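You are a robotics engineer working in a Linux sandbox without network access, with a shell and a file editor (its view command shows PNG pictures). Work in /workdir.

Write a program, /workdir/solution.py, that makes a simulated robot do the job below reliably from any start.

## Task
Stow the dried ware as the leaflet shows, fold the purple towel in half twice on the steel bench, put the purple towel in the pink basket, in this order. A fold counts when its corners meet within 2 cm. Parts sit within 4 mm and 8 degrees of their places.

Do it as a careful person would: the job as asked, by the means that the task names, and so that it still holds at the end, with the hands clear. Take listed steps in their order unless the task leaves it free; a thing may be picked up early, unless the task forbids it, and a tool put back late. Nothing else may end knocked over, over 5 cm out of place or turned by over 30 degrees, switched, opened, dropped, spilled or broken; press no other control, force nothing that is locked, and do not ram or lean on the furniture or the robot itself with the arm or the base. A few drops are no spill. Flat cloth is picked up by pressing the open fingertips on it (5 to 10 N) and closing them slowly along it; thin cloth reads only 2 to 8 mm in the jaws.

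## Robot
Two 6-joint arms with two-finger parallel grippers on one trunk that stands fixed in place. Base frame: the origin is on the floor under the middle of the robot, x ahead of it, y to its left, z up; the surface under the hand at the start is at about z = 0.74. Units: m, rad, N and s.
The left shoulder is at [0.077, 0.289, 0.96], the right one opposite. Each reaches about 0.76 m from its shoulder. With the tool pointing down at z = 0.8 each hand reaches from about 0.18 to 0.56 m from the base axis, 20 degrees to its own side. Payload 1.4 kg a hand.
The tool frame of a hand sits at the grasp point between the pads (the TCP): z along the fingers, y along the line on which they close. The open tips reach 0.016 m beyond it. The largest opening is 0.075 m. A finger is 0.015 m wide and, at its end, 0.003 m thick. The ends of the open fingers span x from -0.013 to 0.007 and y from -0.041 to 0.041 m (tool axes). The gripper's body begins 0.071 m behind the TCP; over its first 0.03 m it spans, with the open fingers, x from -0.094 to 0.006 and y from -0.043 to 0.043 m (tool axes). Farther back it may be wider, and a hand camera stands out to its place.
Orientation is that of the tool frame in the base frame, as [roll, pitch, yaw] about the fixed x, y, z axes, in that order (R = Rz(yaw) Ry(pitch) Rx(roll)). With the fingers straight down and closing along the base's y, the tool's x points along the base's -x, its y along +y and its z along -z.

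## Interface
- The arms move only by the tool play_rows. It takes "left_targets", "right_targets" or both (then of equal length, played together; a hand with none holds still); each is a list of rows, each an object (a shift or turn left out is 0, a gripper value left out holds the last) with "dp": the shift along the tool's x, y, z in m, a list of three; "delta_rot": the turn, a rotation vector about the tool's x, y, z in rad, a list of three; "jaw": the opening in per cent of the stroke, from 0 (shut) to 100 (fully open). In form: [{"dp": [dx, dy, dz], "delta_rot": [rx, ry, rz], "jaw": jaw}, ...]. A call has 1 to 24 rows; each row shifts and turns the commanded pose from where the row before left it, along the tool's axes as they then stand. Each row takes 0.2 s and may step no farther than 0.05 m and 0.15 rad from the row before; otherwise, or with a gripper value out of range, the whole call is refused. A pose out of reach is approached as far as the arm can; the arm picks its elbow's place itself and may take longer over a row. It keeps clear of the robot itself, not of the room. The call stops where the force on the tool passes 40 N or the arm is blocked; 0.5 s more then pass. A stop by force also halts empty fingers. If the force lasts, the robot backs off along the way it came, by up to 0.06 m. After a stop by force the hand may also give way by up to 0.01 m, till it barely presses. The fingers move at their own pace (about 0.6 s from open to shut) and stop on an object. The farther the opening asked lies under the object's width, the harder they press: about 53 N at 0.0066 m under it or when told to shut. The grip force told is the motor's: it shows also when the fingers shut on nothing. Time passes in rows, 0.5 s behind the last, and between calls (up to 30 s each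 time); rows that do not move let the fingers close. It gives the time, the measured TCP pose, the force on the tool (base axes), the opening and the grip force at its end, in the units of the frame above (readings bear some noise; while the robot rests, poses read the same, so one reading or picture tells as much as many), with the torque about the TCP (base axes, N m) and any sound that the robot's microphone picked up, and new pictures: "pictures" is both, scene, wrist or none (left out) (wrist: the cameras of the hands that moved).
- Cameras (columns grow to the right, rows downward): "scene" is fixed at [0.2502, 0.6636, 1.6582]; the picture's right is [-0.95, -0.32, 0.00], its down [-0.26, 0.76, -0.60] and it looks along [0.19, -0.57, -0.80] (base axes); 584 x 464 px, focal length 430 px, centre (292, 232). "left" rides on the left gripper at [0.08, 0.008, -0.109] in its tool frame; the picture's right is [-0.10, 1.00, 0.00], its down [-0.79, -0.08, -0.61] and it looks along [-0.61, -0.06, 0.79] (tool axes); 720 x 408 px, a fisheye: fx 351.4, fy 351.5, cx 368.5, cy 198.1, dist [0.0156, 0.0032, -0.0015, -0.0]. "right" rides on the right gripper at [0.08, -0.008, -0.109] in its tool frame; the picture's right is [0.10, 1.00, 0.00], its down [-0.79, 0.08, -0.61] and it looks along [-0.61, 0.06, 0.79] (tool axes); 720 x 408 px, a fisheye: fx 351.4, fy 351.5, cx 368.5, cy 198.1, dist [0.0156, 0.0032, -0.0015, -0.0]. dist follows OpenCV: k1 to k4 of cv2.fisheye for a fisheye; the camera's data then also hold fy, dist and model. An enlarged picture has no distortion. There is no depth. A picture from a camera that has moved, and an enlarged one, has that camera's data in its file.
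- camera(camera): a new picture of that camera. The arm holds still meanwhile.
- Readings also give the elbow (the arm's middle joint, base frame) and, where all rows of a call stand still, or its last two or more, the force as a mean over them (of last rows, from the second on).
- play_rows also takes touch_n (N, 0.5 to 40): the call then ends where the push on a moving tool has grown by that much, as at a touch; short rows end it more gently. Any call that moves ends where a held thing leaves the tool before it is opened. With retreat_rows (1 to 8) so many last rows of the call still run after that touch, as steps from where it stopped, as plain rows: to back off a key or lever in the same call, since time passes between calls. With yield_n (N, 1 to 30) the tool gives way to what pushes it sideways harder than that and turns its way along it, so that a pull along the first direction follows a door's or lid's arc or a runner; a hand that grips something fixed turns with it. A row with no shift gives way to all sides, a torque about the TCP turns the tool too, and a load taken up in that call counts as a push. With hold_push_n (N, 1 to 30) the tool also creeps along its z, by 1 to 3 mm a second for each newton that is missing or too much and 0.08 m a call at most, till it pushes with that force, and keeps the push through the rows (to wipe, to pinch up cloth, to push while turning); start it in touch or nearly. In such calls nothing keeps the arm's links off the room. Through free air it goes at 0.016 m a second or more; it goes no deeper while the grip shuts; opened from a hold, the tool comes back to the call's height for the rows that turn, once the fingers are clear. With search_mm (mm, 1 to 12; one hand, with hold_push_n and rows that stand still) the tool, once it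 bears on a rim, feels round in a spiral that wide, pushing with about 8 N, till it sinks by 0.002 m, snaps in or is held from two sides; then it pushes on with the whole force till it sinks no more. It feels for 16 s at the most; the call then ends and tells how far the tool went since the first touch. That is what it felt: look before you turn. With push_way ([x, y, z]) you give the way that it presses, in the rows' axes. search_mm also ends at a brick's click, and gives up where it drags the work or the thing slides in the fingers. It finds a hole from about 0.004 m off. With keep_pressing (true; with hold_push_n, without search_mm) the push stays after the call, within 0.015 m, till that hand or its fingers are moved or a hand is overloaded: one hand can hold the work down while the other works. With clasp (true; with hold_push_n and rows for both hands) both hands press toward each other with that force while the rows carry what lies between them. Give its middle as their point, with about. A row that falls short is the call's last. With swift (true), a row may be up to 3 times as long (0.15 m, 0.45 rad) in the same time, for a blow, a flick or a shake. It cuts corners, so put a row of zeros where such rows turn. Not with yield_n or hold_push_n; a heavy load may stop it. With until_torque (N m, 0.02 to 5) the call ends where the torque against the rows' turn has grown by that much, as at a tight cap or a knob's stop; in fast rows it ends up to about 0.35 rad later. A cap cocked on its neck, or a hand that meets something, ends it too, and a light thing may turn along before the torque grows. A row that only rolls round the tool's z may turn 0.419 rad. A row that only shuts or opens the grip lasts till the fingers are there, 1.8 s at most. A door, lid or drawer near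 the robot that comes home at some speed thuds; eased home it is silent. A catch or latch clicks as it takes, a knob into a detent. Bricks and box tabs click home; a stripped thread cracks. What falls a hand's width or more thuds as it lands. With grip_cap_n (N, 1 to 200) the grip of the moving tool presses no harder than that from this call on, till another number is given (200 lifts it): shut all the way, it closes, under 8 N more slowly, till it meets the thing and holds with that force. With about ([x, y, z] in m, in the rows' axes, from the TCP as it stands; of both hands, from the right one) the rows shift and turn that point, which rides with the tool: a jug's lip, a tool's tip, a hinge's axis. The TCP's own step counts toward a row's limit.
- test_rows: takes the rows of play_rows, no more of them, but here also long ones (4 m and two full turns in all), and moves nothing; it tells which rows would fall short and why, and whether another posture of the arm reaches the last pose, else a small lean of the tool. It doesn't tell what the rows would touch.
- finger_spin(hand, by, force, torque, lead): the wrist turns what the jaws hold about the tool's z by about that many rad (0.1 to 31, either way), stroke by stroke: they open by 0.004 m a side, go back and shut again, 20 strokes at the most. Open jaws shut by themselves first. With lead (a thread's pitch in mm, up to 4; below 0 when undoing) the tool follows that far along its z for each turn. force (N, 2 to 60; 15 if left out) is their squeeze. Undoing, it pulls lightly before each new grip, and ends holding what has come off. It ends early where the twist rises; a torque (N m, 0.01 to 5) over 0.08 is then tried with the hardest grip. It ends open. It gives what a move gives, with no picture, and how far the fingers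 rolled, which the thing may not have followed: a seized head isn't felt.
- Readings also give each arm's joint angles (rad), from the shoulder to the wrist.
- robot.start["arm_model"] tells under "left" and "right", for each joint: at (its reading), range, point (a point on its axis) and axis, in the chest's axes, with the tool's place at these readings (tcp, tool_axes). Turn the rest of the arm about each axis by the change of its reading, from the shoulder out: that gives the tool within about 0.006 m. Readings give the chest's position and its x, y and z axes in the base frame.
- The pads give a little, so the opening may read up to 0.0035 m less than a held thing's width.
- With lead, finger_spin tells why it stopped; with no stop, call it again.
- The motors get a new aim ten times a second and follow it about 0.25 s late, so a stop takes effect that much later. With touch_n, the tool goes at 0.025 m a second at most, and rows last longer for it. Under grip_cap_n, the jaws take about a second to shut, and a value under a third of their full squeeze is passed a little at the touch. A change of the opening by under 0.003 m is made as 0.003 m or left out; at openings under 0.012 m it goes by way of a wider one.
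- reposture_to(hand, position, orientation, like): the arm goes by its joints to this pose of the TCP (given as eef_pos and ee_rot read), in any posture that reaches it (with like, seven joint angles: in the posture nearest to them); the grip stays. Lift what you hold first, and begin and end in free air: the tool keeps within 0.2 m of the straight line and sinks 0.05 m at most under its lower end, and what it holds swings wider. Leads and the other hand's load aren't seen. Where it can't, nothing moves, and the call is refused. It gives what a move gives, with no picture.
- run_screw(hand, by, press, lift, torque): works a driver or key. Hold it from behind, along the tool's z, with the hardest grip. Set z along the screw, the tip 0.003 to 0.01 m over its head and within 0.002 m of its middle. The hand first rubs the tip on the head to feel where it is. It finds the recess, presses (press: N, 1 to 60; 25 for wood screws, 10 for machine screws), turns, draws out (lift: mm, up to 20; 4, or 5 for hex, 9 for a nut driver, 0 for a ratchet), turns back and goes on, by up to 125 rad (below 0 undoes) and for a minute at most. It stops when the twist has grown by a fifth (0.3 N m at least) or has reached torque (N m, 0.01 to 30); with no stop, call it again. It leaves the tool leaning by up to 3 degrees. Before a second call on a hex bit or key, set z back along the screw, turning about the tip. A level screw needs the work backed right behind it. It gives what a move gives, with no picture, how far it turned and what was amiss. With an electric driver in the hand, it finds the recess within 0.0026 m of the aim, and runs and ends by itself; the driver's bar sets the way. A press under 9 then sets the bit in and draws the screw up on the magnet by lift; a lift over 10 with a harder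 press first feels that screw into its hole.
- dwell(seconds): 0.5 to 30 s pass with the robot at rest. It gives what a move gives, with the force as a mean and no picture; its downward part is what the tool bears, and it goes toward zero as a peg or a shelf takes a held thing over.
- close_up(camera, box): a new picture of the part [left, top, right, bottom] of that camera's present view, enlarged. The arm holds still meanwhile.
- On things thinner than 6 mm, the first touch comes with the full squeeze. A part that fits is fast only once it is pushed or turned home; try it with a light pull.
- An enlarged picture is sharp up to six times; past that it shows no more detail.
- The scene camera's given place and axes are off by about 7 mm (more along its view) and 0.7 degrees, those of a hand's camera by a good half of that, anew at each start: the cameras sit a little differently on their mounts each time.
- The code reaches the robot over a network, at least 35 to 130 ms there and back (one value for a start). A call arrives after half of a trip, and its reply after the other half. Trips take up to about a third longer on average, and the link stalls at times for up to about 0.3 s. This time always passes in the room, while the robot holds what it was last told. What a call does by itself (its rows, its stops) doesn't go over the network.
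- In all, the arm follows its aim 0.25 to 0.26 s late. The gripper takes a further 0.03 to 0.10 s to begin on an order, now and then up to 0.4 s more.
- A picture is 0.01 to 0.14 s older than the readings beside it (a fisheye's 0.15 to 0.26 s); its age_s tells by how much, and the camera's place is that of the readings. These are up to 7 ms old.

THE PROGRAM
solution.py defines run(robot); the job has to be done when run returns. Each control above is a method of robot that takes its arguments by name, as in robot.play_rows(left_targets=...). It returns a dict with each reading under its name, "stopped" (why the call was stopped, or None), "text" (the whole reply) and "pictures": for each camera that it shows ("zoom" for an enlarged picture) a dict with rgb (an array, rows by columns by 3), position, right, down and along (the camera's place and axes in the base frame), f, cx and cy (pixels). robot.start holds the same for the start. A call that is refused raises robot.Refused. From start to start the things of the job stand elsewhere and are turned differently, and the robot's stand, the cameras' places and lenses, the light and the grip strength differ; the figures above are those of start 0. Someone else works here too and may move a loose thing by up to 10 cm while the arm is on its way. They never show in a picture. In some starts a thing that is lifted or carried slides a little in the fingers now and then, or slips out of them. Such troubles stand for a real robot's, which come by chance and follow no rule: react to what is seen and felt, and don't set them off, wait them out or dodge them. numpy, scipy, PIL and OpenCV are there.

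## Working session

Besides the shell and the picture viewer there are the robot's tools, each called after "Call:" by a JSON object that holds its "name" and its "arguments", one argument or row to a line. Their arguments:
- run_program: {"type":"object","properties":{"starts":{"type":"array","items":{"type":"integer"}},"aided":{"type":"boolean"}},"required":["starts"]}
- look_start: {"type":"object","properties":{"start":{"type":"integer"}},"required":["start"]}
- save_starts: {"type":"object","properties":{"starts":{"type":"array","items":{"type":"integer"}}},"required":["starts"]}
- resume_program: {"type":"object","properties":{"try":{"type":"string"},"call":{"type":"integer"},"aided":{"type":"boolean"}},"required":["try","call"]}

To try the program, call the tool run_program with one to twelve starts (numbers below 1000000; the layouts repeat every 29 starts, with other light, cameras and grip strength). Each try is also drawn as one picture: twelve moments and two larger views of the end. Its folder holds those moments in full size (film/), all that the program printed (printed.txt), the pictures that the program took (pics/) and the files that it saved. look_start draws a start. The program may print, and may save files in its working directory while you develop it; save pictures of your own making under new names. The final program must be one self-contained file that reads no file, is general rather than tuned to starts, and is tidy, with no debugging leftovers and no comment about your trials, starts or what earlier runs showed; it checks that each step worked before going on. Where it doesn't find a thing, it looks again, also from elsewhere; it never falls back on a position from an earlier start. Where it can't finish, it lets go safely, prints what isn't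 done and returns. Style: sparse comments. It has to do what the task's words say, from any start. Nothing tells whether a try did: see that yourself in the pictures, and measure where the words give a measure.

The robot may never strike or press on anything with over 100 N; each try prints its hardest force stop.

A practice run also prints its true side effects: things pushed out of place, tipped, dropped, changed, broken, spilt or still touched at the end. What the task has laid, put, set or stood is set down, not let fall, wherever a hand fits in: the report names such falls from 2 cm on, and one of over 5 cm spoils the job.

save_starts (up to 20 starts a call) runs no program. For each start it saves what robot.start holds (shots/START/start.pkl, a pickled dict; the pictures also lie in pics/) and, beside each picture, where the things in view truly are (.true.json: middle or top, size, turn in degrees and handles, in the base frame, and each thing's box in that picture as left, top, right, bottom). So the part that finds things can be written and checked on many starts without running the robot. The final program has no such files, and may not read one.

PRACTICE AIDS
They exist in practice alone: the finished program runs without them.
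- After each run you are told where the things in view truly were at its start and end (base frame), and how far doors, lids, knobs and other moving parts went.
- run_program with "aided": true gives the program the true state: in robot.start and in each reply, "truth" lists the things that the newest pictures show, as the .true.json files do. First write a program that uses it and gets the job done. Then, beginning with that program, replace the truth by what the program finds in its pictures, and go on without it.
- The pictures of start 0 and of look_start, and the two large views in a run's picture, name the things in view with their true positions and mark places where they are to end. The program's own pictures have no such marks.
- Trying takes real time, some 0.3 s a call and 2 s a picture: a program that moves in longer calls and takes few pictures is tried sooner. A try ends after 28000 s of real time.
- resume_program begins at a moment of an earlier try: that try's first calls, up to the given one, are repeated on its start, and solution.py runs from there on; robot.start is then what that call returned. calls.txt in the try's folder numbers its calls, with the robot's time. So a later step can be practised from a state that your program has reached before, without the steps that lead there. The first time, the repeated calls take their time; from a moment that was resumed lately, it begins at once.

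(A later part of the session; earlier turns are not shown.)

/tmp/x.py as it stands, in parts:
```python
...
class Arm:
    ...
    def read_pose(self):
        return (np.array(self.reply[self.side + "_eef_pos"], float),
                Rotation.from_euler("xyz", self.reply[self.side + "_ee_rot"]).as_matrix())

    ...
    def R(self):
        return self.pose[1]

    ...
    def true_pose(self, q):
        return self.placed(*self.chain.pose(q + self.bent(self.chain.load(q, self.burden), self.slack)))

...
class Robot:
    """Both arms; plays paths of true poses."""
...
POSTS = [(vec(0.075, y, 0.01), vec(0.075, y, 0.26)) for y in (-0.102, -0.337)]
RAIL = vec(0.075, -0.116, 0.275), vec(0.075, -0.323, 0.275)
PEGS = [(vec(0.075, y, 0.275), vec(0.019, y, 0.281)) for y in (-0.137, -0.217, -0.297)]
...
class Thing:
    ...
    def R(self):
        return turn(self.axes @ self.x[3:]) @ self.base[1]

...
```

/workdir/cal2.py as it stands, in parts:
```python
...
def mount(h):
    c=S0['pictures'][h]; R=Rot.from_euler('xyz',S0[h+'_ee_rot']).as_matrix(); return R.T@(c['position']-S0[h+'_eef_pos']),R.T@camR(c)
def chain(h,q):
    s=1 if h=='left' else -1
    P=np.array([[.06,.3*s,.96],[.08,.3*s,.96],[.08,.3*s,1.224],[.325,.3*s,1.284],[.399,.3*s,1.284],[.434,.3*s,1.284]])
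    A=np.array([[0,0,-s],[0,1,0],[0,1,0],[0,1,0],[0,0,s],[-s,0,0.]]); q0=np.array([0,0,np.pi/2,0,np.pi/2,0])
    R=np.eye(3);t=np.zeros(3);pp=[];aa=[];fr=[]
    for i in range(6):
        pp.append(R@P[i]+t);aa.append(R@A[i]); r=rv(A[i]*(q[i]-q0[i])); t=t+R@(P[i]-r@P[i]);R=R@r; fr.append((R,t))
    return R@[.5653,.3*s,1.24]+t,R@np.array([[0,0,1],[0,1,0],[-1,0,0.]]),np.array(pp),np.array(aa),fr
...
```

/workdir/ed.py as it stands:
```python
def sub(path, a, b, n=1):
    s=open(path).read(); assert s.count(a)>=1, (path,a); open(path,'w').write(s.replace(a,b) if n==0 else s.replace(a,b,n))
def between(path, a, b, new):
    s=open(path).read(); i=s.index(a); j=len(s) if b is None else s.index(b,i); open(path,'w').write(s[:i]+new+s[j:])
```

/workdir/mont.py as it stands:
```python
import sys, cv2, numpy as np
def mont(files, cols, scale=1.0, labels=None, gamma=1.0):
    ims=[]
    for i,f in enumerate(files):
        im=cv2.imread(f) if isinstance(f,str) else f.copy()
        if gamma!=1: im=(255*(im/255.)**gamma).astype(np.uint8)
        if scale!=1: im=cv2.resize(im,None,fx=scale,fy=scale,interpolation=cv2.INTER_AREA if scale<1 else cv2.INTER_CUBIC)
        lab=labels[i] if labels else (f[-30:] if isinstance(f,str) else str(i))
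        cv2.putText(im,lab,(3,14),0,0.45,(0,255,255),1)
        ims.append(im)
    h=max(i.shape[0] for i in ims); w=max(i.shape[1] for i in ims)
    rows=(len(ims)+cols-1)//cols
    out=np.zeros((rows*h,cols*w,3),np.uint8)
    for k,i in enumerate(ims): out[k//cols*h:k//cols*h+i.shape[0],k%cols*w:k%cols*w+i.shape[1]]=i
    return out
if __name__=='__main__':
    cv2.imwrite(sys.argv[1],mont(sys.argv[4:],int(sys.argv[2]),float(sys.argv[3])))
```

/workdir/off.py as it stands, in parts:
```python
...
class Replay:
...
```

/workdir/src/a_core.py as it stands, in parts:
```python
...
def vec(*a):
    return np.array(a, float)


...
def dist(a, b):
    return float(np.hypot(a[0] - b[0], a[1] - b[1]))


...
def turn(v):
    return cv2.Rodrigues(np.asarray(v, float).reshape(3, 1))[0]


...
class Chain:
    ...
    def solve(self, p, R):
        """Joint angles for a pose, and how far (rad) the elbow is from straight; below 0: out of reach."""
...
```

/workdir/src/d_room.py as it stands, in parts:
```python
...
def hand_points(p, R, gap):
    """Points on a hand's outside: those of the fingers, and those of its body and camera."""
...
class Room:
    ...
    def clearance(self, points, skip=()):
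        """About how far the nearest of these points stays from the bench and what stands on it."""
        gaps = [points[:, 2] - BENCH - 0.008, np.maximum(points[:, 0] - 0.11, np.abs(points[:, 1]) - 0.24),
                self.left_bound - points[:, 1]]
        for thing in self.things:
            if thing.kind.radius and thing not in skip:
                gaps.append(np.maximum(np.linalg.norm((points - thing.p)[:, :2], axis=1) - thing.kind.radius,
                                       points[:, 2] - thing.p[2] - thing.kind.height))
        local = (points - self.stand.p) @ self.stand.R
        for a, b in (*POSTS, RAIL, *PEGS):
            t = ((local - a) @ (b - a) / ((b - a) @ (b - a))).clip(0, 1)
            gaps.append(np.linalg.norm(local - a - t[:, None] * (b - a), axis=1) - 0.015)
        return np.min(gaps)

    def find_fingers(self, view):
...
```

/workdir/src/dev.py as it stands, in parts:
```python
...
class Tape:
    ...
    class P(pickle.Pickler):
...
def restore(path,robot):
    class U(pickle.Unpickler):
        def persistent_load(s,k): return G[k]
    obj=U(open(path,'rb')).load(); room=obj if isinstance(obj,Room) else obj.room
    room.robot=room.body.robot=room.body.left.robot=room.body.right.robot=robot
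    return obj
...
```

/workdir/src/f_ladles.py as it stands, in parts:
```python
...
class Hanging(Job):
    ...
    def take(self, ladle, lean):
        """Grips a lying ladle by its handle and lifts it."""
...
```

```bash
cd /workdir && cat > t68.py <<'E'
from off import *
for d in sorted(glob.glob('runs/08[35]_*')):
    r=Replay(d[5:]); b=Robot(r); row=[]
    for i,(n,k,rep) in enumerate(r.calls):
        if 'left_eef_pos' in rep: b.take(rep)
        if n=='camera':
            arm=getattr(b,k['camera']); P=rep['pictures'][k['camera']]; p,R=arm.read_pose()
            e=np.linalg.norm(p+R@arm.mount[0]-P['position']); a=np.degrees(np.linalg.norm(R@arm.mount[1][:,2]-P['along']))
            if e>.0012 or a>.25 or (d.endswith('133') and i==333): row.append('%d:%.1fmm %.2fdeg'%(i,e*1e3,a))
            if d.endswith('133') and i==333: print({a:b for a,b in P.items() if a!='rgb'},rep['text'],r.calls[i-1][2]['text'],[(round(np.linalg.norm(x.get('dp',0)),3),round(np.linalg.norm(x.get('delta_rot',0)),3)) for x in r.calls[i-1][1]['right_targets']])
    print(d,*row)
E
python3 t68.py | cut -c1-900
```

```text
runs/083_start130 64:2.3mm 0.92deg
runs/083_start131 179:1.2mm 0.07deg 239:1.3mm 0.19deg 253:1.2mm 0.14deg 258:1.2mm 0.13deg
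runs/083_start132 184:1.6mm 0.14deg
{'position': array([ 0.4713, -0.4425,  0.9757]), 'right': array([ 0.3295,  0.9428, -0.0489]), 'down': array([ 0.4459, -0.1097,  0.8884]), 'along': array([ 0.8322, -0.3146, -0.4565]), 'f': 351.4, 'cx': 368.5, 'cy': 198.1, 'fy': 351.5, 'dist': array([ 0.0156,  0.0032, -0.0015, -0.    ]), 'model': 'fisheye', 'age_s': 0.155} taken time_s: 559.6
left_eef_pos: [0.2722, 0.3327, 0.9699]
left_ee_rot: [-3.14, -0.017, 3.065]
left_force: [-0.7, 0.2, -0.4]
left_mean force: [-0.04, 0.18, -0.37]
left_ft_torque: [0.0, -0.04, 0.0]
left_finger_gap: 0.0321
left_grip_force: 0.0
left_joint angles: [-0.113, -0.038, 0.0, 1.906, 1.292, 1.573, -0.19]
left_elbow: [0.0699, 0.3012, 1.224]
right_eef_pos: [0.583, -0.4847, 0.9107]
right_ee_rot: [-3.134, 0.441, 2.721]
right_force: [-4.5, 1.9, -1.1]
right_mean force: [-5.07, 1.8, -1.14]
right_ft_torque: [0.0, -0.05, -0.01]
right_finger_gap: 0.075
right_grip_force: 0.0
right_joint angles: [-0.333, 1.018, 0.0, 0.6, 1.084, 1.616, 0.08]
right_elbow: [0.2911, -0.3802, 1.099]
right joints allow a turn about the tool's z of: [1.92, -2.094]
chest position: [0.0, 0.0001, 0.9601]
chest axes: [[1.0, 0.0, 0.0], [0.0, 1.0, 0.0], [0.0, 0.0, 1.0]] [(np.float64(0.032), np.float64(0.097)), (np.float64(0.033), np.float64(0.098)), (np.float64(0.033), np.float64(0.099)), (np.float64(0.034), np.float64(0.101)), (np.float64(0.034), np.float64(0.102)), (np.float64(0.034), np.float64(0.103)), (np.float64(0.035), np.float64(0.105)), (np.float64(0.035), np.float64(0.106)), (np.float64(0.035), np.float64(0.106)), (np.float64(0.035), np.float64(0.107)), (np.float64(0.034), np.float64(0.107)), (np.float64(0.034), np.float64(0.075)), (np.float64(0.028), np.float64(0.035)), (np.float64(0.0), np.float64(0.0)), (np.float64(0.0), np.float64(0.0)), (np.float64(0.0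), np.float64(0.0))]
runs/083_start133 159:1.3mm 0.17deg 191:1.1mm 0.26deg 333:0.4mm 0.07deg
runs/083_start134
runs/083_start135 214:1.3mm 0.11deg 216:1.3mm 0.15deg 251:1.2mm 0.14deg 349:1.4mm 0.04deg 442:1.3mm 0.02deg 452:1.2mm 0.07deg 453:1.2mm 0.07deg 468:1.3mm 0.10deg
runs/083_start136 17:1.3mm 0.20deg 26:0.3mm 0.26deg 152:1.3mm 0.17deg 159:1.4mm 0.23deg 164:1.3mm 0.17deg 204:1.4mm 0.14deg 211:1.2mm 0.20deg 215:1.6mm 0.16deg 223:1.2mm 0.12deg 264:1.3mm 0.14deg 486:0.9mm 0.26deg 500:0.7mm 0.27deg 515:0.6mm 0.28deg 537:1.4mm 0.18deg 555:1.4mm 0.12deg 563:1.3mm 0.19deg 567:1.5mm 0.16deg 613:1.3mm 0.18deg
runs/083_start137
runs/083_start138 17:1.4mm 0.03deg 131:1.4mm 0.09deg 136:1.3mm 0.03deg 169:1.5mm 0.02deg 174:1.3mm 0.06deg 181:1.3mm 0.03deg 227:1.5mm 0.03deg 233:1.2mm 0.02deg 437:1.2mm 0.04deg 530:1.4mm 0.13deg
runs/083_start139 26:0.7mm 0.27deg 140:1.3mm 0.08deg 212:1.7mm 0.08deg 221:1.2mm 0.14deg 248:0.4mm 0.27deg 436:1.4mm 0.12deg 449:1.4mm 0.12deg
runs/083_start140 109:1.3mm 0.07deg 137:1.4mm 0.12deg 148:1.4mm 0.12deg 163:1.2mm 0.09deg 166:1.2mm 0.05deg 178:1.3mm 0.16deg 189:1.4mm 0.16deg 194:1.2mm 0.15deg 286:1.3mm 0.04deg 319:1.3mm 0.01deg 324:1.4mm 0.10deg 365:1.3mm 0.02deg 378:1.4mm 0.02deg 386:1.2mm 0.05deg 422:1.4mm 0.06deg 426:1.2mm 0.05deg 431:1.2mm 0.08deg 440:1.6mm 0.08deg 442:1.5mm 0.05deg
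runs/083_start141 227:2.2mm 0.52deg
runs/085_start142 142:1.7mm 0.08deg
runs/085_start143 17:0.4mm 0.28deg 217:0.6mm 0.27deg 236:0.7mm 0.26deg 240:0.5mm 0.32deg 247:0.7mm 0.25deg 271:0.6mm 0.29deg
runs/085_start144 17:1.3mm 0.17deg 175:1.3mm 0.09deg 201:1.2mm 0.15deg 204:1.4mm 0.15deg 229:1.2mm 0.08deg 234:1.4mm 0.15deg 273:1.3mm 0.09deg 278:1.4mm 0.12deg 283:1.5mm 0.08deg 506:1.3mm 0.16deg
runs/085_start145 17:1.2mm 0.11deg 42:1.2mm 0.10deg 163:1.5mm 0.04deg 184:1.4mm 0.04deg 196:1.6mm 0.01deg 245:1.3mm 0.14deg 250:1.3mm 0.14deg 257:1.5mm 0.08deg 282:1.3mm 0.06deg 574:1.4mm 0.07deg
runs/085_start146 17:1.2mm 0.03deg 132:1.3mm 0.13deg 180:1.3mm 0.08deg 234:1.2mm 0.11deg
runs/085_start147 213:0.7mm 0.28deg 401:1.3mm 0.07deg 428:1.2mm 0.14deg
runs/085_start148 120:1.2mm 0.08deg 122:1.4mm 0.05deg 126:1.4mm 0.08deg 171:1.5mm 0.05deg 209:1.4mm 0.06deg 264:1.4mm 0.04deg 447:1.2mm 0.01deg 464:1.4mm 0.02deg 473:1.3mm 0.08deg 487:1.3mm 0.06deg
runs/085_start149 4:1.0mm 0.29deg 26:0.4mm 0.26deg 51:0.4mm 0.26deg 61:0.3mm 0.28deg 91:0.5mm 0.30deg 135:0.9mm 0.28deg 145:1.1mm 0.27deg 159:0.7mm 0.26deg 161:0.8mm 0.27deg 170:1.1mm 0.35deg 175:1.0mm 0.31deg 180:1.3mm 0.25deg 249:0.8mm 0.33deg 263:0.6mm 0.32deg 438:0.3mm 0.27deg 451:0.6mm 0.29deg 456:0.8mm 0.26deg
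runs/085_start150 17:1.2mm 0.19deg 26:1.0mm 0.29deg 46:0.7mm 0.26deg 52:0.7mm 0.27deg 101:0.6mm 0.25deg 156:1.3mm 0.18deg 163:1.3mm 0.16deg 238:1.4mm 0.15deg 273:0.8mm 0.25deg 378:0.8mm 0.27deg 498:0.4mm 0.25deg 513:1.4mm 0.11deg 514:0.7mm 0.27deg
runs/085_start151 17:1.2mm 0.07deg 199:1.2mm 0.18deg
runs/085_start152 176:1.3mm 0.05deg
runs/085_start153
```

```bash
cd /workdir && python3 - <<'E'
from ed import *
f='src/d_room.py'
sub(f,'''        local = (points - self.stand.p) @ self.stand.R
        for a, b in (*POSTS, RAIL, *PEGS):
            t = ((local - a) @ (b - a) / ((b - a) @ (b - a))).clip(0, 1)
            gaps.append(np.linalg.norm(local - a - t[:, None] * (b - a), axis=1) - 0.015)
        return np.min(gaps)
''','''        return min(np.min(gaps), self.rack_gap(points) - 0.01)

    def rack_gap(self, points):
        local, gaps = (points - self.stand.p) @ self.stand.R, []
        for a, b in (*POSTS, RAIL, *PEGS):
            t = ((local - a) @ (b - a) / ((b - a) @ (b - a))).clip(0, 1)
            gaps.append(np.linalg.norm(local - a - t[:, None] * (b - a), axis=1) - 0.005)
        return np.min(gaps)
''')
E
cat > t69.py <<'E'
from off import *
for d in sorted(glob.glob('runs/085_*')):
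    r=Replay(d[5:]); room=restore(d+'/room2.ck',r); b=room.body; b.take(r.start); row=[]
    for i,(n,k,rep) in enumerate(r.calls):
        if n=='play_rows':
            for arm in b.arms:
                p,R=arm.read_pose(); g=9
                for x in k.get(arm.side+'_targets',[]):
                    p=p+R@vec(*x.get('dp',(0,0,0))); R=R@turn(x.get('delta_rot',(0,0,0)))
                    if p[0]>.4: g=min(g,room.rack_gap(np.concatenate(hand_points(*arm.true_pose(arm.chain.solve(p,R)[0]),max(arm.gap,rep[arm.side+'_finger_gap'])))))
                far=dist(p,arm.read_pose()[0])>.09
                if g<.03 and far: row.append('%d%s@%.0f:%.0f'%(i,arm.side[0],rep['time_s'],g*1e3))
        if 'left_eef_pos' in rep: b.take(rep)
    print(d[-3:],*row)
E
python3 t69.py | cut -c1-600
```

```text
142 246r@391:26
143 305r@503:26 367r@672:27 369r@685:27 390r@751:1 396r@770:-2 404r@814:28 406r@827:29 414r@872:18 416r@880:19
144 340r@576:25 417r@732:27
145 28r@70:25 288r@466:25 367r@622:24
146 275r@450:25
147 258r@424:26
148 265r@445:28 375r@674:17
149 269r@460:27
150 28r@72:24 274r@444:26
151 341r@576:23
152 28r@70:26 265r@432:24 427r@818:0 431r@843:11 458r@998:11 460r@1011:9 483r@1139:5 485r@1153:9 491r@1195:10 493r@1209:4
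153 293r@476:23
```

```bash
cd /workdir && python3 - <<'E'
from ed import *
f='src/d_room.py'
sub(f,'''        return min(np.min(gaps), self.rack_gap(points) - 0.01)

    def rack_gap(self, points):
        local, gaps = (points - self.stand.p) @ self.stand.R, []
''','''        local = (points - self.stand.p) @ self.stand.R
''')
sub(f,'axis=1) - 0.005)\n        return np.min(gaps)','axis=1) - 0.015)\n        return np.min(gaps)')
E
for d in runs/08[35]_*; do echo -n "${d: -3}: "; grep -E "^(vessel|next|stow|==|[a-zA-Z ]*(basin|bowl))|AGAIN|left the tool|DONE1" $d/log.txt | sed '/DONE1/,$d' | awk '{ if ($0 ~ /AGAIN/) printf "[%s] ", substr($0,10,14); else if ($0 ~ /left the tool/) printf "[LEFT] "; else printf "." } END {print ""}'; done; sed -n 175,431p src/e_ware.py
```

```text
130: ..[it was moved] .[it is not wher] .[it is not wher] ...[LEFT] [stopped in row] .[it is not wher] [out of reach] [out of reach] [out of reach] [out of reach] [out of reach] [out of reach] 
131: ........
132: .[LEFT] [stopped in row] .......[out of reach] .[out of reach] .[out of reach] .[out of reach] .[out of reach] .[out of reach] .[out of reach] .[out of reach] .[out of reach] .[out of reach] .[out of reach] .[out of reach] .[out of reach] .[out of reach] .[out of reach] 
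133: .........
134: ........
135: ........[LEFT] [stopped in row] .
136: ....[LEFT] [stopped in row] ......
137: .......[it was moved] ..
138: ........
139: ........
140: ........
141: ......[out of reach] ...[LEFT] [stopped in row] .[the right hand] ..[the right hand] .[the right hand] .[the right hand] .[the right hand] .[the right hand] .[the right hand] .[the right hand] .
142: ........
143: ........
144: .[it is not in t] ..[out of reach] .......
145: .........
146: ........
147: ........
148: .........
149: ........
150: ........
151: .[it is not in t] ........
152: ........
153: ........
    def relocate(self, view, thing):
        """Replaces a listed vessel by what this picture shows of it."""
        self.room.forget(thing)
        self.last_seen = thing.p
        seen = self.room.locate(view, thing.kind, thing.p)
        if seen is None:
            raise Again("it is not where it was")
        self.room.things.append(seen)
        log('   moved %.1f tilt %.1f' % (1e3 * dist(seen.p, thing.p), seen.tilt))
        return seen

    def pick(self, arm, thing, seat):
        body, room = self.body, self.room
        for _ in range(4):
            pinch = self.plan(arm, thing, seat)
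            log('plan', thing.kind.name, arm.side, pinch, body.reply['time_s'])
            if pinch is None:
                raise Again("there is no pinch for it")
            self.pinch = thing.p, pinch
            p, R = pinch_pose(thing, *pinch)
            self.travel(arm, p - 0.035 * R[:, 2] + 0.025 * UP, R, 0.88, jaw=AJAR, rest=3)
            before, thing = thing, self.relocate(room.look(arm), thing)
            if dist(before.p, thing.p) < 0.012:
                break
        p, R = pinch_pose(thing, *pinch)
        body.go(arm, p - 0.02 * R[:, 2], R, step=0.02, rest=3)
        before, thing = thing, self.relocate(room.snap(arm), thing)
        if dist(before.p, thing.p) > 0.006:
            raise Again("it was moved")
        p, R = pinch_pose(thing, *pinch)
        body.trim(arm, p - 0.02 * R[:, 2], R, 0.002, 1)
        body.shift(arm, 0.02 * R[:, 2], step=0.008, rest=1)
        body.trim(arm, p, R, 0.001, 2)
        log('   miss', (R.T @ (arm.p - p) * 1e3).round(1))
        p, R = arm.pose
        room.forget(thing)
        body.grip([arm], 0.012, 2)
        body.grip([arm], 0)
        arm.burden = PINCH[thing.kind][4]
        body.shift(arm, 0.015 * UP, step=0.008, rest=3)
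        return self.in_hand(arm, room.snap(arm), (thing.kind, R.T @ (thing.p - p), R.T @ thing.R))

    def level(self, held, centre, R):
        """The hand's pose that holds the vessel upright at a place."""
        R = upright(R @ held[2][:, 2]) @ R
        return centre - R @ held[1], R

    def holding(self, arm, held, centre, spin=0.0):
        """The same, with the vessel turned by whole facets."""
        R = self.level(held, centre, arm.R)[1]
        yaw = bearing(R @ held[2][:, 0])
        return self.level(held, centre, about(UP, FACET * round((yaw + spin) / FACET) - yaw) @ R)

    def best_spin(self, arm, held, seat, high):
        for spare in (0.02, -0.04, -0.1):
            cost, spin = min((self.ease(arm, *self.holding(arm, held, seat, s), 0.02, self.stack, high - seat[2], spare)
                              + abs(s) / 2000, s) for s in np.arange(-180, 180, FACET))
            if cost < 5:
                return spin
        raise Again("it sits badly in the hand")

    def carry(self, arm, held, seat, high):
        """Brings a vessel over its seat, as low as the things on the way allow."""
        low = BENCH + 0.072
        first = self.level(held, at(self.carried(arm, held).p, low), arm.R)
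        last = self.holding(arm, held, at(seat, high), self.best_spin(arm, held, seat, high))
        before = last[0] - 0.1 * heading(arm.azimuth(seat)) * (high > low), last[1]
        middle = arm.midway(first, before)
        middle = self.level(held, at(middle[0] + middle[1] @ held[1], max(high, low)), middle[1])
        self.body.move({arm: [first, middle, before, last]}, step=0.03, angle=0.1, rest=3)
        return self.in_hand(arm, self.room.look(arm, [self.carried(arm, held)]), held)

    def set_down(self, arm, held, seat, nested):
        """Lets a vessel go just above its seat, where the outer finger is still clear of the rim below."""
        body, room, kind = self.body, self.room, held[0]
        away = unit(at(seat - arm.p, 0))
        tight = nested and kind is SMALL_BASIN
        seat = seat + (0.002 * UP + 0.0055 * away if tight else 0.003 * UP if nested and kind is BOWL else 0.0015 * UP)
        p, R = self.holding(arm, held, seat + 0.007 * UP)
        body.trim(arm, at(p, arm.p[2]), R, 0.002, 1)
        body.shift(arm, (p[2] - arm.p[2]) * UP, step=0.012, rest=1)
        body.trim(arm, p, R, 0.001, 2)
        held = self.in_hand(arm, room.snap(arm), held)
        body.trim(arm, *self.holding(arm, held, seat), 0.001, 3)
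        log('   near ', ((self.carried(arm, held).p - at(room.stand.p, BENCH)) * 1e3).round(1), arm.force, tru(body.reply))
        body.shift(arm, -0.002 * away, jaw=arm.gap + (0.0055 if tight else 0.012), rest=1)
        log('   open ', ((self.carried(arm, held).p - at(room.stand.p, BENCH)) * 1e3).round(1), arm.force, tru(body.reply))
        arm.burden = 0
        if tight:
            body.grip([arm], arm.gap + 0.012, 4, 0.0062 * arm.R[:, 1] * np.sign(arm.R[:, 1] @ away))
        body.shift(arm, -(PINCH[kind][3] + 0.012) * arm.R[:, 2] - 0.005 * away * tight, step=0.006)
        log('   back ', 'away', away[:2].round(2), arm.force, tru(body.reply))
        body.shift(arm, 0.035 * UP - 0.005 * arm.R[:, 2], jaw=AJAR, rest=3)

    def measure(self, arm, kind, around, view=None, others=()):
        """The vessel that lies at a place in the stack, or None."""
        thing = Thing(kind, around, spread=vec(0.004, 0.004, 0.002, 0.03, 0.03, 1e-5) if kind is BOWL else STANDING)
        view = view or self.room.look(arm, [thing])
        clear = view.polish(thing, others)
        log('   measure', kind.name[0], '%.2f' % clear, (self.offset(thing)[:2] * 1e3).round(1), 'z %.1f tilt %.1f' % ((thing.p[2] - BENCH) * 1e3, thing.tilt), tru(self.body.robot.last, 3), ''.join(t.kind.name[0] for t in view.marks))
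        thing.landmark = False
        return thing if clear > 0.8 * CLEAR[kind] else None

    def look_at_ring(self, arm, tilt=24, roll=90):
        ring = self.room.stand.p
        self.park(self.other(arm))
        p = at(ring - 0.085 * heading(arm.azimuth(ring)), max(0.87, self.hover() + 0.045))
        self.travel(arm, *arm.leaned(p, tool(arm.azimuth(ring), tilt, roll), 0.1), jaw=AJAR, rest=3)
        return self.room.look(arm)

    def exposed(self):
        """The vessels of the stack that can still be seen and moved, from the top down."""
        return self.stack[::-1][:2 if len(self.stack) == 2 else 1]

    def remeasure(self, arm):
        for hand in (arm, self.other(arm)):
            view, seen = self.look_at_ring(hand), []
            for thing in self.exposed():
                seen.append(self.measure(hand, thing.kind, thing.p, view, [t for t in seen if t]))
                if seen[-1]:
                    self.stack[self.stack.index(thing)] = self.room.things[self.room.things.index(thing)] = seen[-1]
            if seen[0]:
                return
        raise Again("the top of the stack is not seen")

    def nudge_pose(self, centre, kind, azimuth, tilt, pull):
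        """The pose in which both open fingers just touch a vessel's near rim, from inside or outside."""
        radius, height = RIMS[kind][not pull]
        x, y, z = (0.0064, 0.0041, 0.002) if pull else (-0.008, 0, 0.013)
        R = tool(azimuth, tilt)
        return centre + height * UP - np.sqrt(radius ** 2 - (FORK / 2 + y) ** 2) * heading(azimuth) - R @ vec(x, 0, z), R

    def centre(self):
        """Moves the stack's top to the middle: the two fingers, like a fork, pull or push a near rim."""
        body, exposed, ways = self.body, self.exposed(), []
        nudges = [(exposed[0], self.offset(exposed[0]), True)]
        if len(self.stack) != 3:
            nudges.append((exposed[-1], np.mean([self.offset(t) for t in exposed], axis=0), False))
        for (thing, off, pull), arm, aside in product(nudges, body.arms, range(-45, 46, 15)):
            goal = at(self.room.stand.p + self.offset(thing) - off, thing.p[2])
            azimuth = arm.azimuth(goal) + aside
            poses = [self.nudge_pose(goal, thing.kind, azimuth, tilt, pull) for tilt in range(28, 46, 3)]
            pose = next((pose for pose in poses if arm.spare(pose[0] + 0.012 * heading(azimuth) + 0.02 * UP, pose[1]) > 0.08), None)
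            back = heading(azimuth) * (1 if pull else -1)
            if pose and off @ back > 0.0012 and self.ease(arm, *pose, FORK, self.stack) < 1:
                ways.append((unit(off) @ back - abs(aside) / 400 + 0.1 * (dist(arm.p, goal) < 0.25), arm, pose, back, off))
        score, arm, (p, R), back, off = max(ways, key=lambda w: w[0], default=(0, None, (0, 0), 0, 0))
        if score < 0.4:
            return False
        log('   nudge', arm.side, back.round(2), np.degrees(np.arccos(-R[2, 2])).round())
        self.park(self.other(arm))
        start = p + off + 0.004 * back
        self.travel(arm, start + 0.025 * UP, R, max(0.9, self.hover() + 0.03), jaw=FORK, rest=3)
        self.room.look(arm)
        body.go(arm, start, R, step=0.01, rest=1)
        body.trim(arm, start, R, 0.001, 2)
        body.shift(arm, p - start, step=0.002, rest=1)
        body.trim(arm, p, R, 0.0007, 2)
        log('   nudged', ((arm.p - p) * 1e3).round(1), arm.force, tru(body.reply))
        body.move({arm: [(p + 0.006 * back + 0.003 * UP, R), (p + 0.008 * back + 0.03 * UP, R)]}, step=0.008)
        self.remeasure(arm)
        return True

    def learn_ring(self):
        """Looks at the empty ring from the postures in which the hands will work there."""
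        left, right = self.body.arms
        for arm, tilt, roll in ((left, 24, -90), (left, 24, 90), (right, 24, -90), (right, 42, 90)):
            self.look_at_ring(arm, tilt, roll)
        self.room.fixed = len(self.room.views)

    def add(self, thing):
        self.stack.append(thing)
        self.room.things.append(thing)

    def seek(self, kind):
        """Looks for a vessel that is not where it should be: on the stack, where it was last, then everywhere."""
        room, seat = self.room, self.seat()
        if dist(self.last_seen, seat) < 0.15:
            arm = self.nearest_arm(seat)
            seen = self.measure(arm, kind, seat, self.look_at_ring(arm))
            if seen and seen.p[2] > seat[2] - 0.005 and seen.tilt < 12:
                return self.add(seen)
        sweep = [vec(x, y + room.stand.p[1], BENCH) for x in (0.3, 0.52) for y in (-0.55, -0.3, -0.05, 0.2)]
        sweep.sort(key=lambda p: dist(p, self.last_seen))
        for place, aside in [(self.last_seen, 0), (self.last_seen, 40), *[(p, 0) for p in sweep]]:
            view = self.view_of(self.nearest_arm(place), at(place, BENCH + 0.04), aside)
            if view and (seen := room.locate(view, kind, at(place, BENCH), 0.25)):
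                log('   found', seen.p, seen.tilt)
                self.upset += [seen.p] * self.dropped
                self.dropped = False
                return room.things.append(seen)
        raise GiveUp(f"a {kind.name} was not found")

    def loose(self, kind):
        return [t for t in self.room.all_of(kind) if t not in self.stack]

    def put_back(self, arm):
        """After a mishap: lowers what may still be in the fingers till it stands, and lets go."""
        if arm.burden:
            self.last_seen, self.dropped = at(arm.p, BENCH), True
        if arm.burden and arm.gap > 0.0012:
            with suppress(Again):
                self.body.shift(arm, (BENCH + 0.045 - arm.p[2]) * UP, step=0.005, touch_n=8)
        self.withdraw(arm)

    def take_one(self, kind):
        """One attempt to bring a vessel of this kind to the stack, or nearer to it."""
        room = self.room
        if len(self.loose(kind)) < ORDER[len(self.stack):].count(kind):
            return self.seek(kind)
        thing = min(self.loose(kind), key=lambda t: dist(t.p, room.stand.p) + any(dist(t.p, p) < 0.03 for p in self.upset))
        arm, seat, nested = self.route(thing)
        self.park(self.other(arm))
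        try:
            held = self.pick(arm, thing, seat)
            held = self.carry(arm, held, seat, self.hover() if nested else BENCH + 0.072)
            self.set_down(arm, held, seat, nested)
        except Again as why:
            self.failed += [self.pinch] * isinstance(why, OutOfReach)
            self.put_back(arm)
            raise
        self.last_seen = seat
        if nested:
            seen = self.measure(arm, kind, seat)
            if seen and seen.p[2] > seat[2] - 0.005:
                self.add(seen)
        elif seen := room.locate(room.look(arm), kind, seat):
            room.things.append(seen)

    def is_true(self, within):
        return all(np.linalg.norm(self.offset(thing)) < within for thing in self.exposed())

    def true_up(self):
        """Checks the vessel that was set last, by a second look where in doubt, and nudges it to its place."""
        within = 0.002 if len(self.stack) < 5 else 0.003
        if len(self.stack) in (2, len(ORDER)) or not self.is_true(within):
            self.remeasure(min(self.body.arms, key=lambda arm: dist(arm.p, self.room.stand.p)))
        for nudges in range(3):
            if self.is_true(within + 0.0004 * nudges) or not self.centre():
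                return

    def run(self):
        self.learn_ring()
        for level, kind in enumerate(ORDER):
            for _ in range(3 * TRIES):
                try:
                    if len(self.stack) > level:
                        self.true_up()
                        break
                    self.take_one(kind)
                except Again as why:
                    log('   AGAIN', why)
                    for arm in self.body.arms:
                        if arm.p[2] < 0.87:
                            self.withdraw(arm)
            if len(self.stack) == level:
                raise GiveUp(f"a {kind.name} could not be stacked")
```

```bash
cd /workdir && sed -n 4,32p runs/085_start144/log.txt | cut -c1-170; for s in 150 153; do echo == $s; sed -n '/DONE2/,$p' runs/085_start$s/log.txt | grep -E "pinched|pinches|hover|AGAIN|see|slide" | head -18 | cut -c1-170; done; grep -h "pinched" runs/085_*/log.txt | sed 's/.*gap//' | tr '\n' ';'
```

```text
[('bowl', 290, 412), ('bowl', 290, 210), ('bowl', 511, 209), ('bowl', 290, -567), ('bowl', 401, 310), ('bowl', 511, 411), ('small basin', 316, -394), ('large basin', 472,
plan large basin right (90, 1, 0) 66.8
   moved 0.4 tilt 0.5
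   moved 1.9 tilt 0.7
   miss [-0.3  0.  -0.7]
   in hand yawerr 1.3 [0.33] [-0.8  1.  -0.4] [-0.4  1.1 -1.8] tilt 2.0 0.0078
   in hand yawerr -4.3 [0.05 0.06 0.04] [-2.7  0.1 -6.5] [ 14.9 -10.    1.7] tilt 16.3 0.0081
   STOP play_rows stopped in row 12 (right hand): the force on the tool changed by as much as was asked; the commanded pose now lies on the row's line, as far along as th
   AGAIN it is not in the hand
   measure l 0.02 [-0.7 -2.1] z 8.6 tilt 0.7  bbbt
   found [ 0.68   -0.034   0.7436] 12.294224054250899
plan large basin right (190, 1, 0) 142.9
   moved 47.0 tilt 5.2
plan large basin right (130, 1, -45) 148.3
   moved 3.2 tilt 4.5
   moved 2.4 tilt 3.5
   miss [-0.3  0.8  0.1]
   in hand yawerr 7.3 [0.37] [-0.4  0.1 -0.7] [ 3.8  2.5 -0.6] tilt 6.4 0.0074
   in hand yawerr 9.7 [0.37] [ 2.3 -1.4 -0.1] [2.  0.5 1.7] tilt 1.6 0.0074
   in hand yawerr 10.6 [0.38] [-0.6 -0.1  0.8] [0.6 0.8 0.7] tilt 0.2 0.0074
   near  [ 0.5 -0.1  9.3] [-1.  -0.6  0.9] L(-2 2 10|1,10)
   open  [ 1.5  2.9 12.5] [ 1.2  1.  -0.3] L(-2 2 9|1,10)
   back  away [ 0.94 -0.35] [ 2.8  3.  -1.8] L(-2 2 9|1,10)
   measure l 0.30 [-2.2  4.8] z 7.7 tilt 1.2 L(-2 2 9|1,10) bbbbts
   measure l 0.34 [-1.9  2.3] z 8.4 tilt 0.9 L(-2 2 9|1,10) bs
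   nudge left [-0.78  0.62 -0.  ] 28.0
   AGAIN out of reach
   measure l 0.34 [-1.9  2.3] z 8.6 tilt 0.7 L(-2 2 9|1,10) bs
   nudge left [-0.78  0.62 -0.  ] 28.0
== 150
 798.5 see 363 -226 1 | 335 -130 1 | 226 -94 2 | 268 -342 5 open 0.45 top 54 gap 0.0 0.0
   pinches [(20, 22, 2.81), (-20, 2, 0.64)]
slide [ 0.289  -0.2077  0.743 ] [ 0.3415 -0.091   0.743 ] -9.808216344685036 0.0 right -60 0
 826.4 see 423 -120 1 | 405 -21 1 | 264 20 2 | 326 -235 5 open 0.48 top 44 gap 0.0 0.0
   pinches [(0, 12, 0.0), (-10, 12, 0.08)]
   hover [-2.7  1.5  0. ]
   hover [-1.   0.2  0. ]
 844.8 pinched 421 -123 1 | 406 -22 1 | 283 12 2 | 335 -231 5 open 0.44 top 47 gap 2.6 4.8
   AGAIN too much cloth is in the fingers
 857.2 see 416 -128 1 | 408 -26 1 | 245 20 1 | 307 -243 3 open 0.51 top 46 gap 0.0 0.0
   pinches [(0, 12, 0.0), (0, 12, 0.06)]
   hover [-3.3  0.2  0. ]
   hover [-2.9 -0.9  0. ]
 877.3 pinched 413 -130 1 | 409 -27 1 | 262 16 3 | 316 -236 2 open 0.48 top 46 gap 2.9 4.8
   AGAIN too much cloth is in the fingers
 889.5 see 405 -138 1 | 409 -34 1 | 240 23 1 | 288 -245 2 open 0.53 top 44 gap 0.0 0.0
   pinches [(0, 12, 0.0), (0, 12, 0.0)]
   hover [-3.6 -0.8  0. ]
== 153
 758.5 see 362 -125 1 | 334 -30 1 | 225 6 2 | 267 -242 5 open 0.45 top 54 gap 0.0 0.0
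   pinches [(20, 22, 2.98), (-10, 12, 0.08)]
slide [ 0.2878 -0.1078  0.743 ] [0.3398 0.0162 0.743 ] 0.2380709107991379 0.0 left -135 0
 783.1 see 420 -14 1 | 387 74 1 | 263 131 2 | 311 -122 5 open 0.46 top 50 gap 0.0 0.0
   pinches [(0, 12, 0.0), (0, 12, 0.0)]
   hover [-1.4 -0.5  0. ]
   hover [-0.9 -0.3  0. ]
 803.1 pinched 419 -16 1 | 387 74 1 | 277 122 1 | 322 -109 10 open 0.43 top 50 gap 4.3 3.1
   AGAIN too much cloth is in the fingers
 820.8 see 412 -21 1 | 389 73 1 | 243 130 1 | 295 -128 7 open 0.50 top 48 gap 0.0 0.0
   pinches [(0, 12, 0.0), (0, 12, 0.0)]
   hover [-2.7 -0.6  0. ]
   hover [-0.4  0.2  0. ]
 837.2 pinched 407 -27 1 | 391 71 1 | 258 124 2 | 309 -119 5 open 0.47 top 48 gap 2.7 2.7
   REL seen [ 399. -260.    3.  406.    9.   18.] len 269
   REL seen [ 398. -264.    3.  403.    5.   17.] len 270
 881.2 see 402 -108 1 | 408 164 15 | 400 166 26 | 403 -103 11 open 0.49 top 31 gap 0.0 0.0
 932.9 see 418 173 15 | 418 175 18 | 415 173 27 | 419 161 12 open 0.27 top 34 gap 0.0 0.0
 2.7 2.4; 3.0 2.6; 3.0 3.0; 3.0 2.8; 2.8 3.0; 2.7 2.7; 2.7 2.4; 2.6 4.8; 2.9 4.8; 2.9 2.9; 2.9 2.6; 4.3 3.1; 2.7 2.7;
```

```bash
cd /workdir && sed -n 32,100p runs/085_start144/log.txt | grep -v "moved\|miss" | cut -c1-150
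```

```text
   nudge left [-0.78  0.62 -0.  ] 28.0
   nudged [-1.1 -1.2 -1.6] [-3.9  2.8  1.7] L(-1 1 8|0,10)
   measure l 0.24 [-1.2  1.7] z 8.0 tilt 0.6 L(-1 1 8|0,10) bbbts
plan small basin right (80, 1, 0) 214.6
   in hand yawerr 2.6 [0.33] [-1.7  1.3 -0.8] [2.1 2.  0.4] tilt 2.8 0.0067
   in hand yawerr 2.9 [0.29] [ 0.1  0.2 -0.5] [-0.2  0.4 -0.2] tilt 0.5 0.0067
   in hand yawerr 2.4 [0.27] [-0.6  0.1  1.2] [ 0.2  0.1 -0.2] tilt 0.2 0.0067
   near  [ 7.5  1.7 15.5] [-0.2  1.3 -1. ] L(-1 0 8|1,-11) S(6 -2 16|0,2)
   open  [ 7.6  1.8 18.2] [ 6.   3.9 -0.2] L(-1 1 9|1,-11) S(6 -1 16|1,2)
   back  away [0.96 0.27] [ 4.9  4.7 -1.1] L(-2 -1 8|1,10) S(0 -7 13|1,2)
   measure s 0.27 [ 1.2 -4.9] z 11.8 tilt 0.8 L(-2 -1 8|1,10) S(0 -7 13|1,2) bs
   measure s 0.32 [ 0.4 -5.5] z 11.4 tilt 0.7 L(-2 -1 8|1,10) S(0 -7 13|1,2) bs
   measure l 0.31 [-1.5 -1. ] z 8.6 tilt 0.5 L(-2 -1 8|1,10) S(0 -7 13|1,2) bs
   nudge right [-0.49 -0.87 -0.  ] 37.0
   nudged [-1.2  0.5 -1.7] [ 3.3  0.4 -0.5] L(-2 -1 8|1,10) S(0 -6 13|1,2)
   measure s 0.31 [ 1.2 -5. ] z 11.9 tilt 0.5 L(-2 -1 8|1,10) S(0 -6 13|1,2) bs
   measure l 0.31 [-1.7 -0.4] z 8.7 tilt 0.2 L(-2 -1 8|1,10) S(0 -6 13|1,2) bs
   nudge right [-0.49 -0.87 -0.  ] 37.0
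   nudged [-0.3  0.3 -0.7] [-3.2 -2.6  0.7] L(-2 -1 8|1,10) S(0 -6 13|1,2)
   measure s 0.31 [ 0.8 -5. ] z 11.5 tilt 0.5 L(-2 -1 8|1,10) S(0 -6 13|1,2) bs
   measure l 0.31 [-1.8 -0.3] z 8.6 tilt 0.1 L(-2 -1 8|1,10) S(0 -6 13|1,2) bs
   nudge right [-0.49 -0.87 -0.  ] 37.0
   nudged [-0.1  0.9  0.2] [ 4.5  1.3 -1.2] L(-2 -1 8|1,10) S(1 -6 13|1,2)
   measure s 0.31 [ 0.9 -4.2] z 11.8 tilt 0.7 L(-2 -1 8|1,10) S(1 -6 13|1,2) bs
   measure l 0.30 [-1.5  0.8] z 7.5 tilt 0.4 L(-2 -1 8|1,10) S(1 -6 13|1,2) bs
plan bowl left (100, 1, 0) 312.3
   in hand yawerr 0.6 [0.71] [-1.5  0.2 -0.3] [ 1.5 -0.3  0.7] tilt 1.4 0.003
   in hand yawerr 1.2 [0.76] [-0.  -0.2 -0.1] [-0.  -0.1  0.4] tilt 0.4 0.003
   in hand yawerr 0.4 [0.74] [-0.1  0.1 -0.2] [0.  0.1 0.1] tilt 0.1 0.003
   near  [ 0.4 -0.9 19.2] [-4.1  1.9 -0.8] S(1 -6 13|1,2) B(0 -1 22|0,0)
   open  [ 2.9 -3.  20. ] [ 4.7 -2.   0.2] S(0 -6 13|1,2) B(0 0 18|1,2)
   back  away [ 0.99 -0.13] [ 4.6 -2.   0. ] S(0 -6 13|1,2) B(0 0 18|1,2)
   measure b 0.65 [-0.3  1. ] z 16.8 tilt 1.4 L(-2 -1 8|1,10) S(0 -6 13|1,2) B(0 0 18|1,2) bbts
plan bowl left (170, -1, 0) 344.8
   in hand yawerr -1.0 [0.7] [ 0.3  0.1 -0.2] [-1.4  0.2  0. ] tilt 0.3 0.003
   in hand yawerr -1.1 [0.75] [0.  0.  0.1] [-0.  -0.1  0. ] tilt 0.5 0.003
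   in hand yawerr -0.5 [0.74] [-0.  -0.  -0.1] [0.  0.1 0. ] tilt 0.1 0.003
   near  [-1.2 -0.1 27.1] [ 3.2 -1.1 -1.1] B(0 0 18|1,2) B(0 1 29|0,-0)
   open  [ 1.2 -0.4 28.7] [ 3.9 -2.  -1.4] B(0 0 18|1,2) B(0 1 28|0,-0)
   back  away [ 0.82 -0.57] [ 4.9 -2.6 -0.4] B(0 0 18|1,2) B(0 1 28|0,-0)
   measure b 0.63 [-0.2  1.1] z 26.4 tilt 0.6 S(1 -6 13|1,2) B(0 0 18|1,2) B(0 1 28|0,-0) bts
plan bowl left (200, -1, 0) 379.6
   in hand yawerr -1.5 [0.75] [-0.7  0.1 -0.1] [-1.8  0.3  0.7] tilt 1.5 0.0044
   in hand yawerr -2.5 [0.76] [-0.8 -0.4 -0.9] [ 0.3  0.5 -0.9] tilt 0.8 0.0044
   in hand yawerr -3.4 [0.74] [-0.3 -0.  -0.3] [ 0.2  0.2 -0.3] tilt 0.3 0.0044
   near  [-0.3 -0.9 39.2] [ 2.9 -2.2 -0.4] B(0 0 27|1,0) B(0 0 40|0,-3)
   open  [ 1.5 -0.6 39.8] [ 4.6 -2.2  1.1] B(0 0 27|1,0) B(0 0 37|2,-1)
   back  away [ 0.88 -0.47] [ 3.8 -3.1  0.9] B(0 0 27|1,0) B(0 0 37|2,-1)
   measure b 0.66 [0.1 1. ] z 36.5 tilt 1.3 B(0 0 18|1,0) B(0 0 27|1,0) B(0 0 37|2,-1) ts
plan bowl left (40, 1, 0) 409.9
   in hand yawerr 2.7 [0.69] [-0.6  0.9  0.3] [ 2.3 -0.  -0.6] tilt 2.2 0.0033
   in hand yawerr 2.6 [0.72] [-0.3  0.5 -0.4] [0.4 0.3 0.4] tilt 0.3 0.0033
   in hand yawerr 3.0 [0.7] [-0.  0.  0.] [ 0.  0. -0.] tilt 0.2 0.0033
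   near  [ 0.1 -0.1 49.4] [-4.7  3.3 -0.6] B(1 0 37|1,-1) B(1 0 51|1,3)
```

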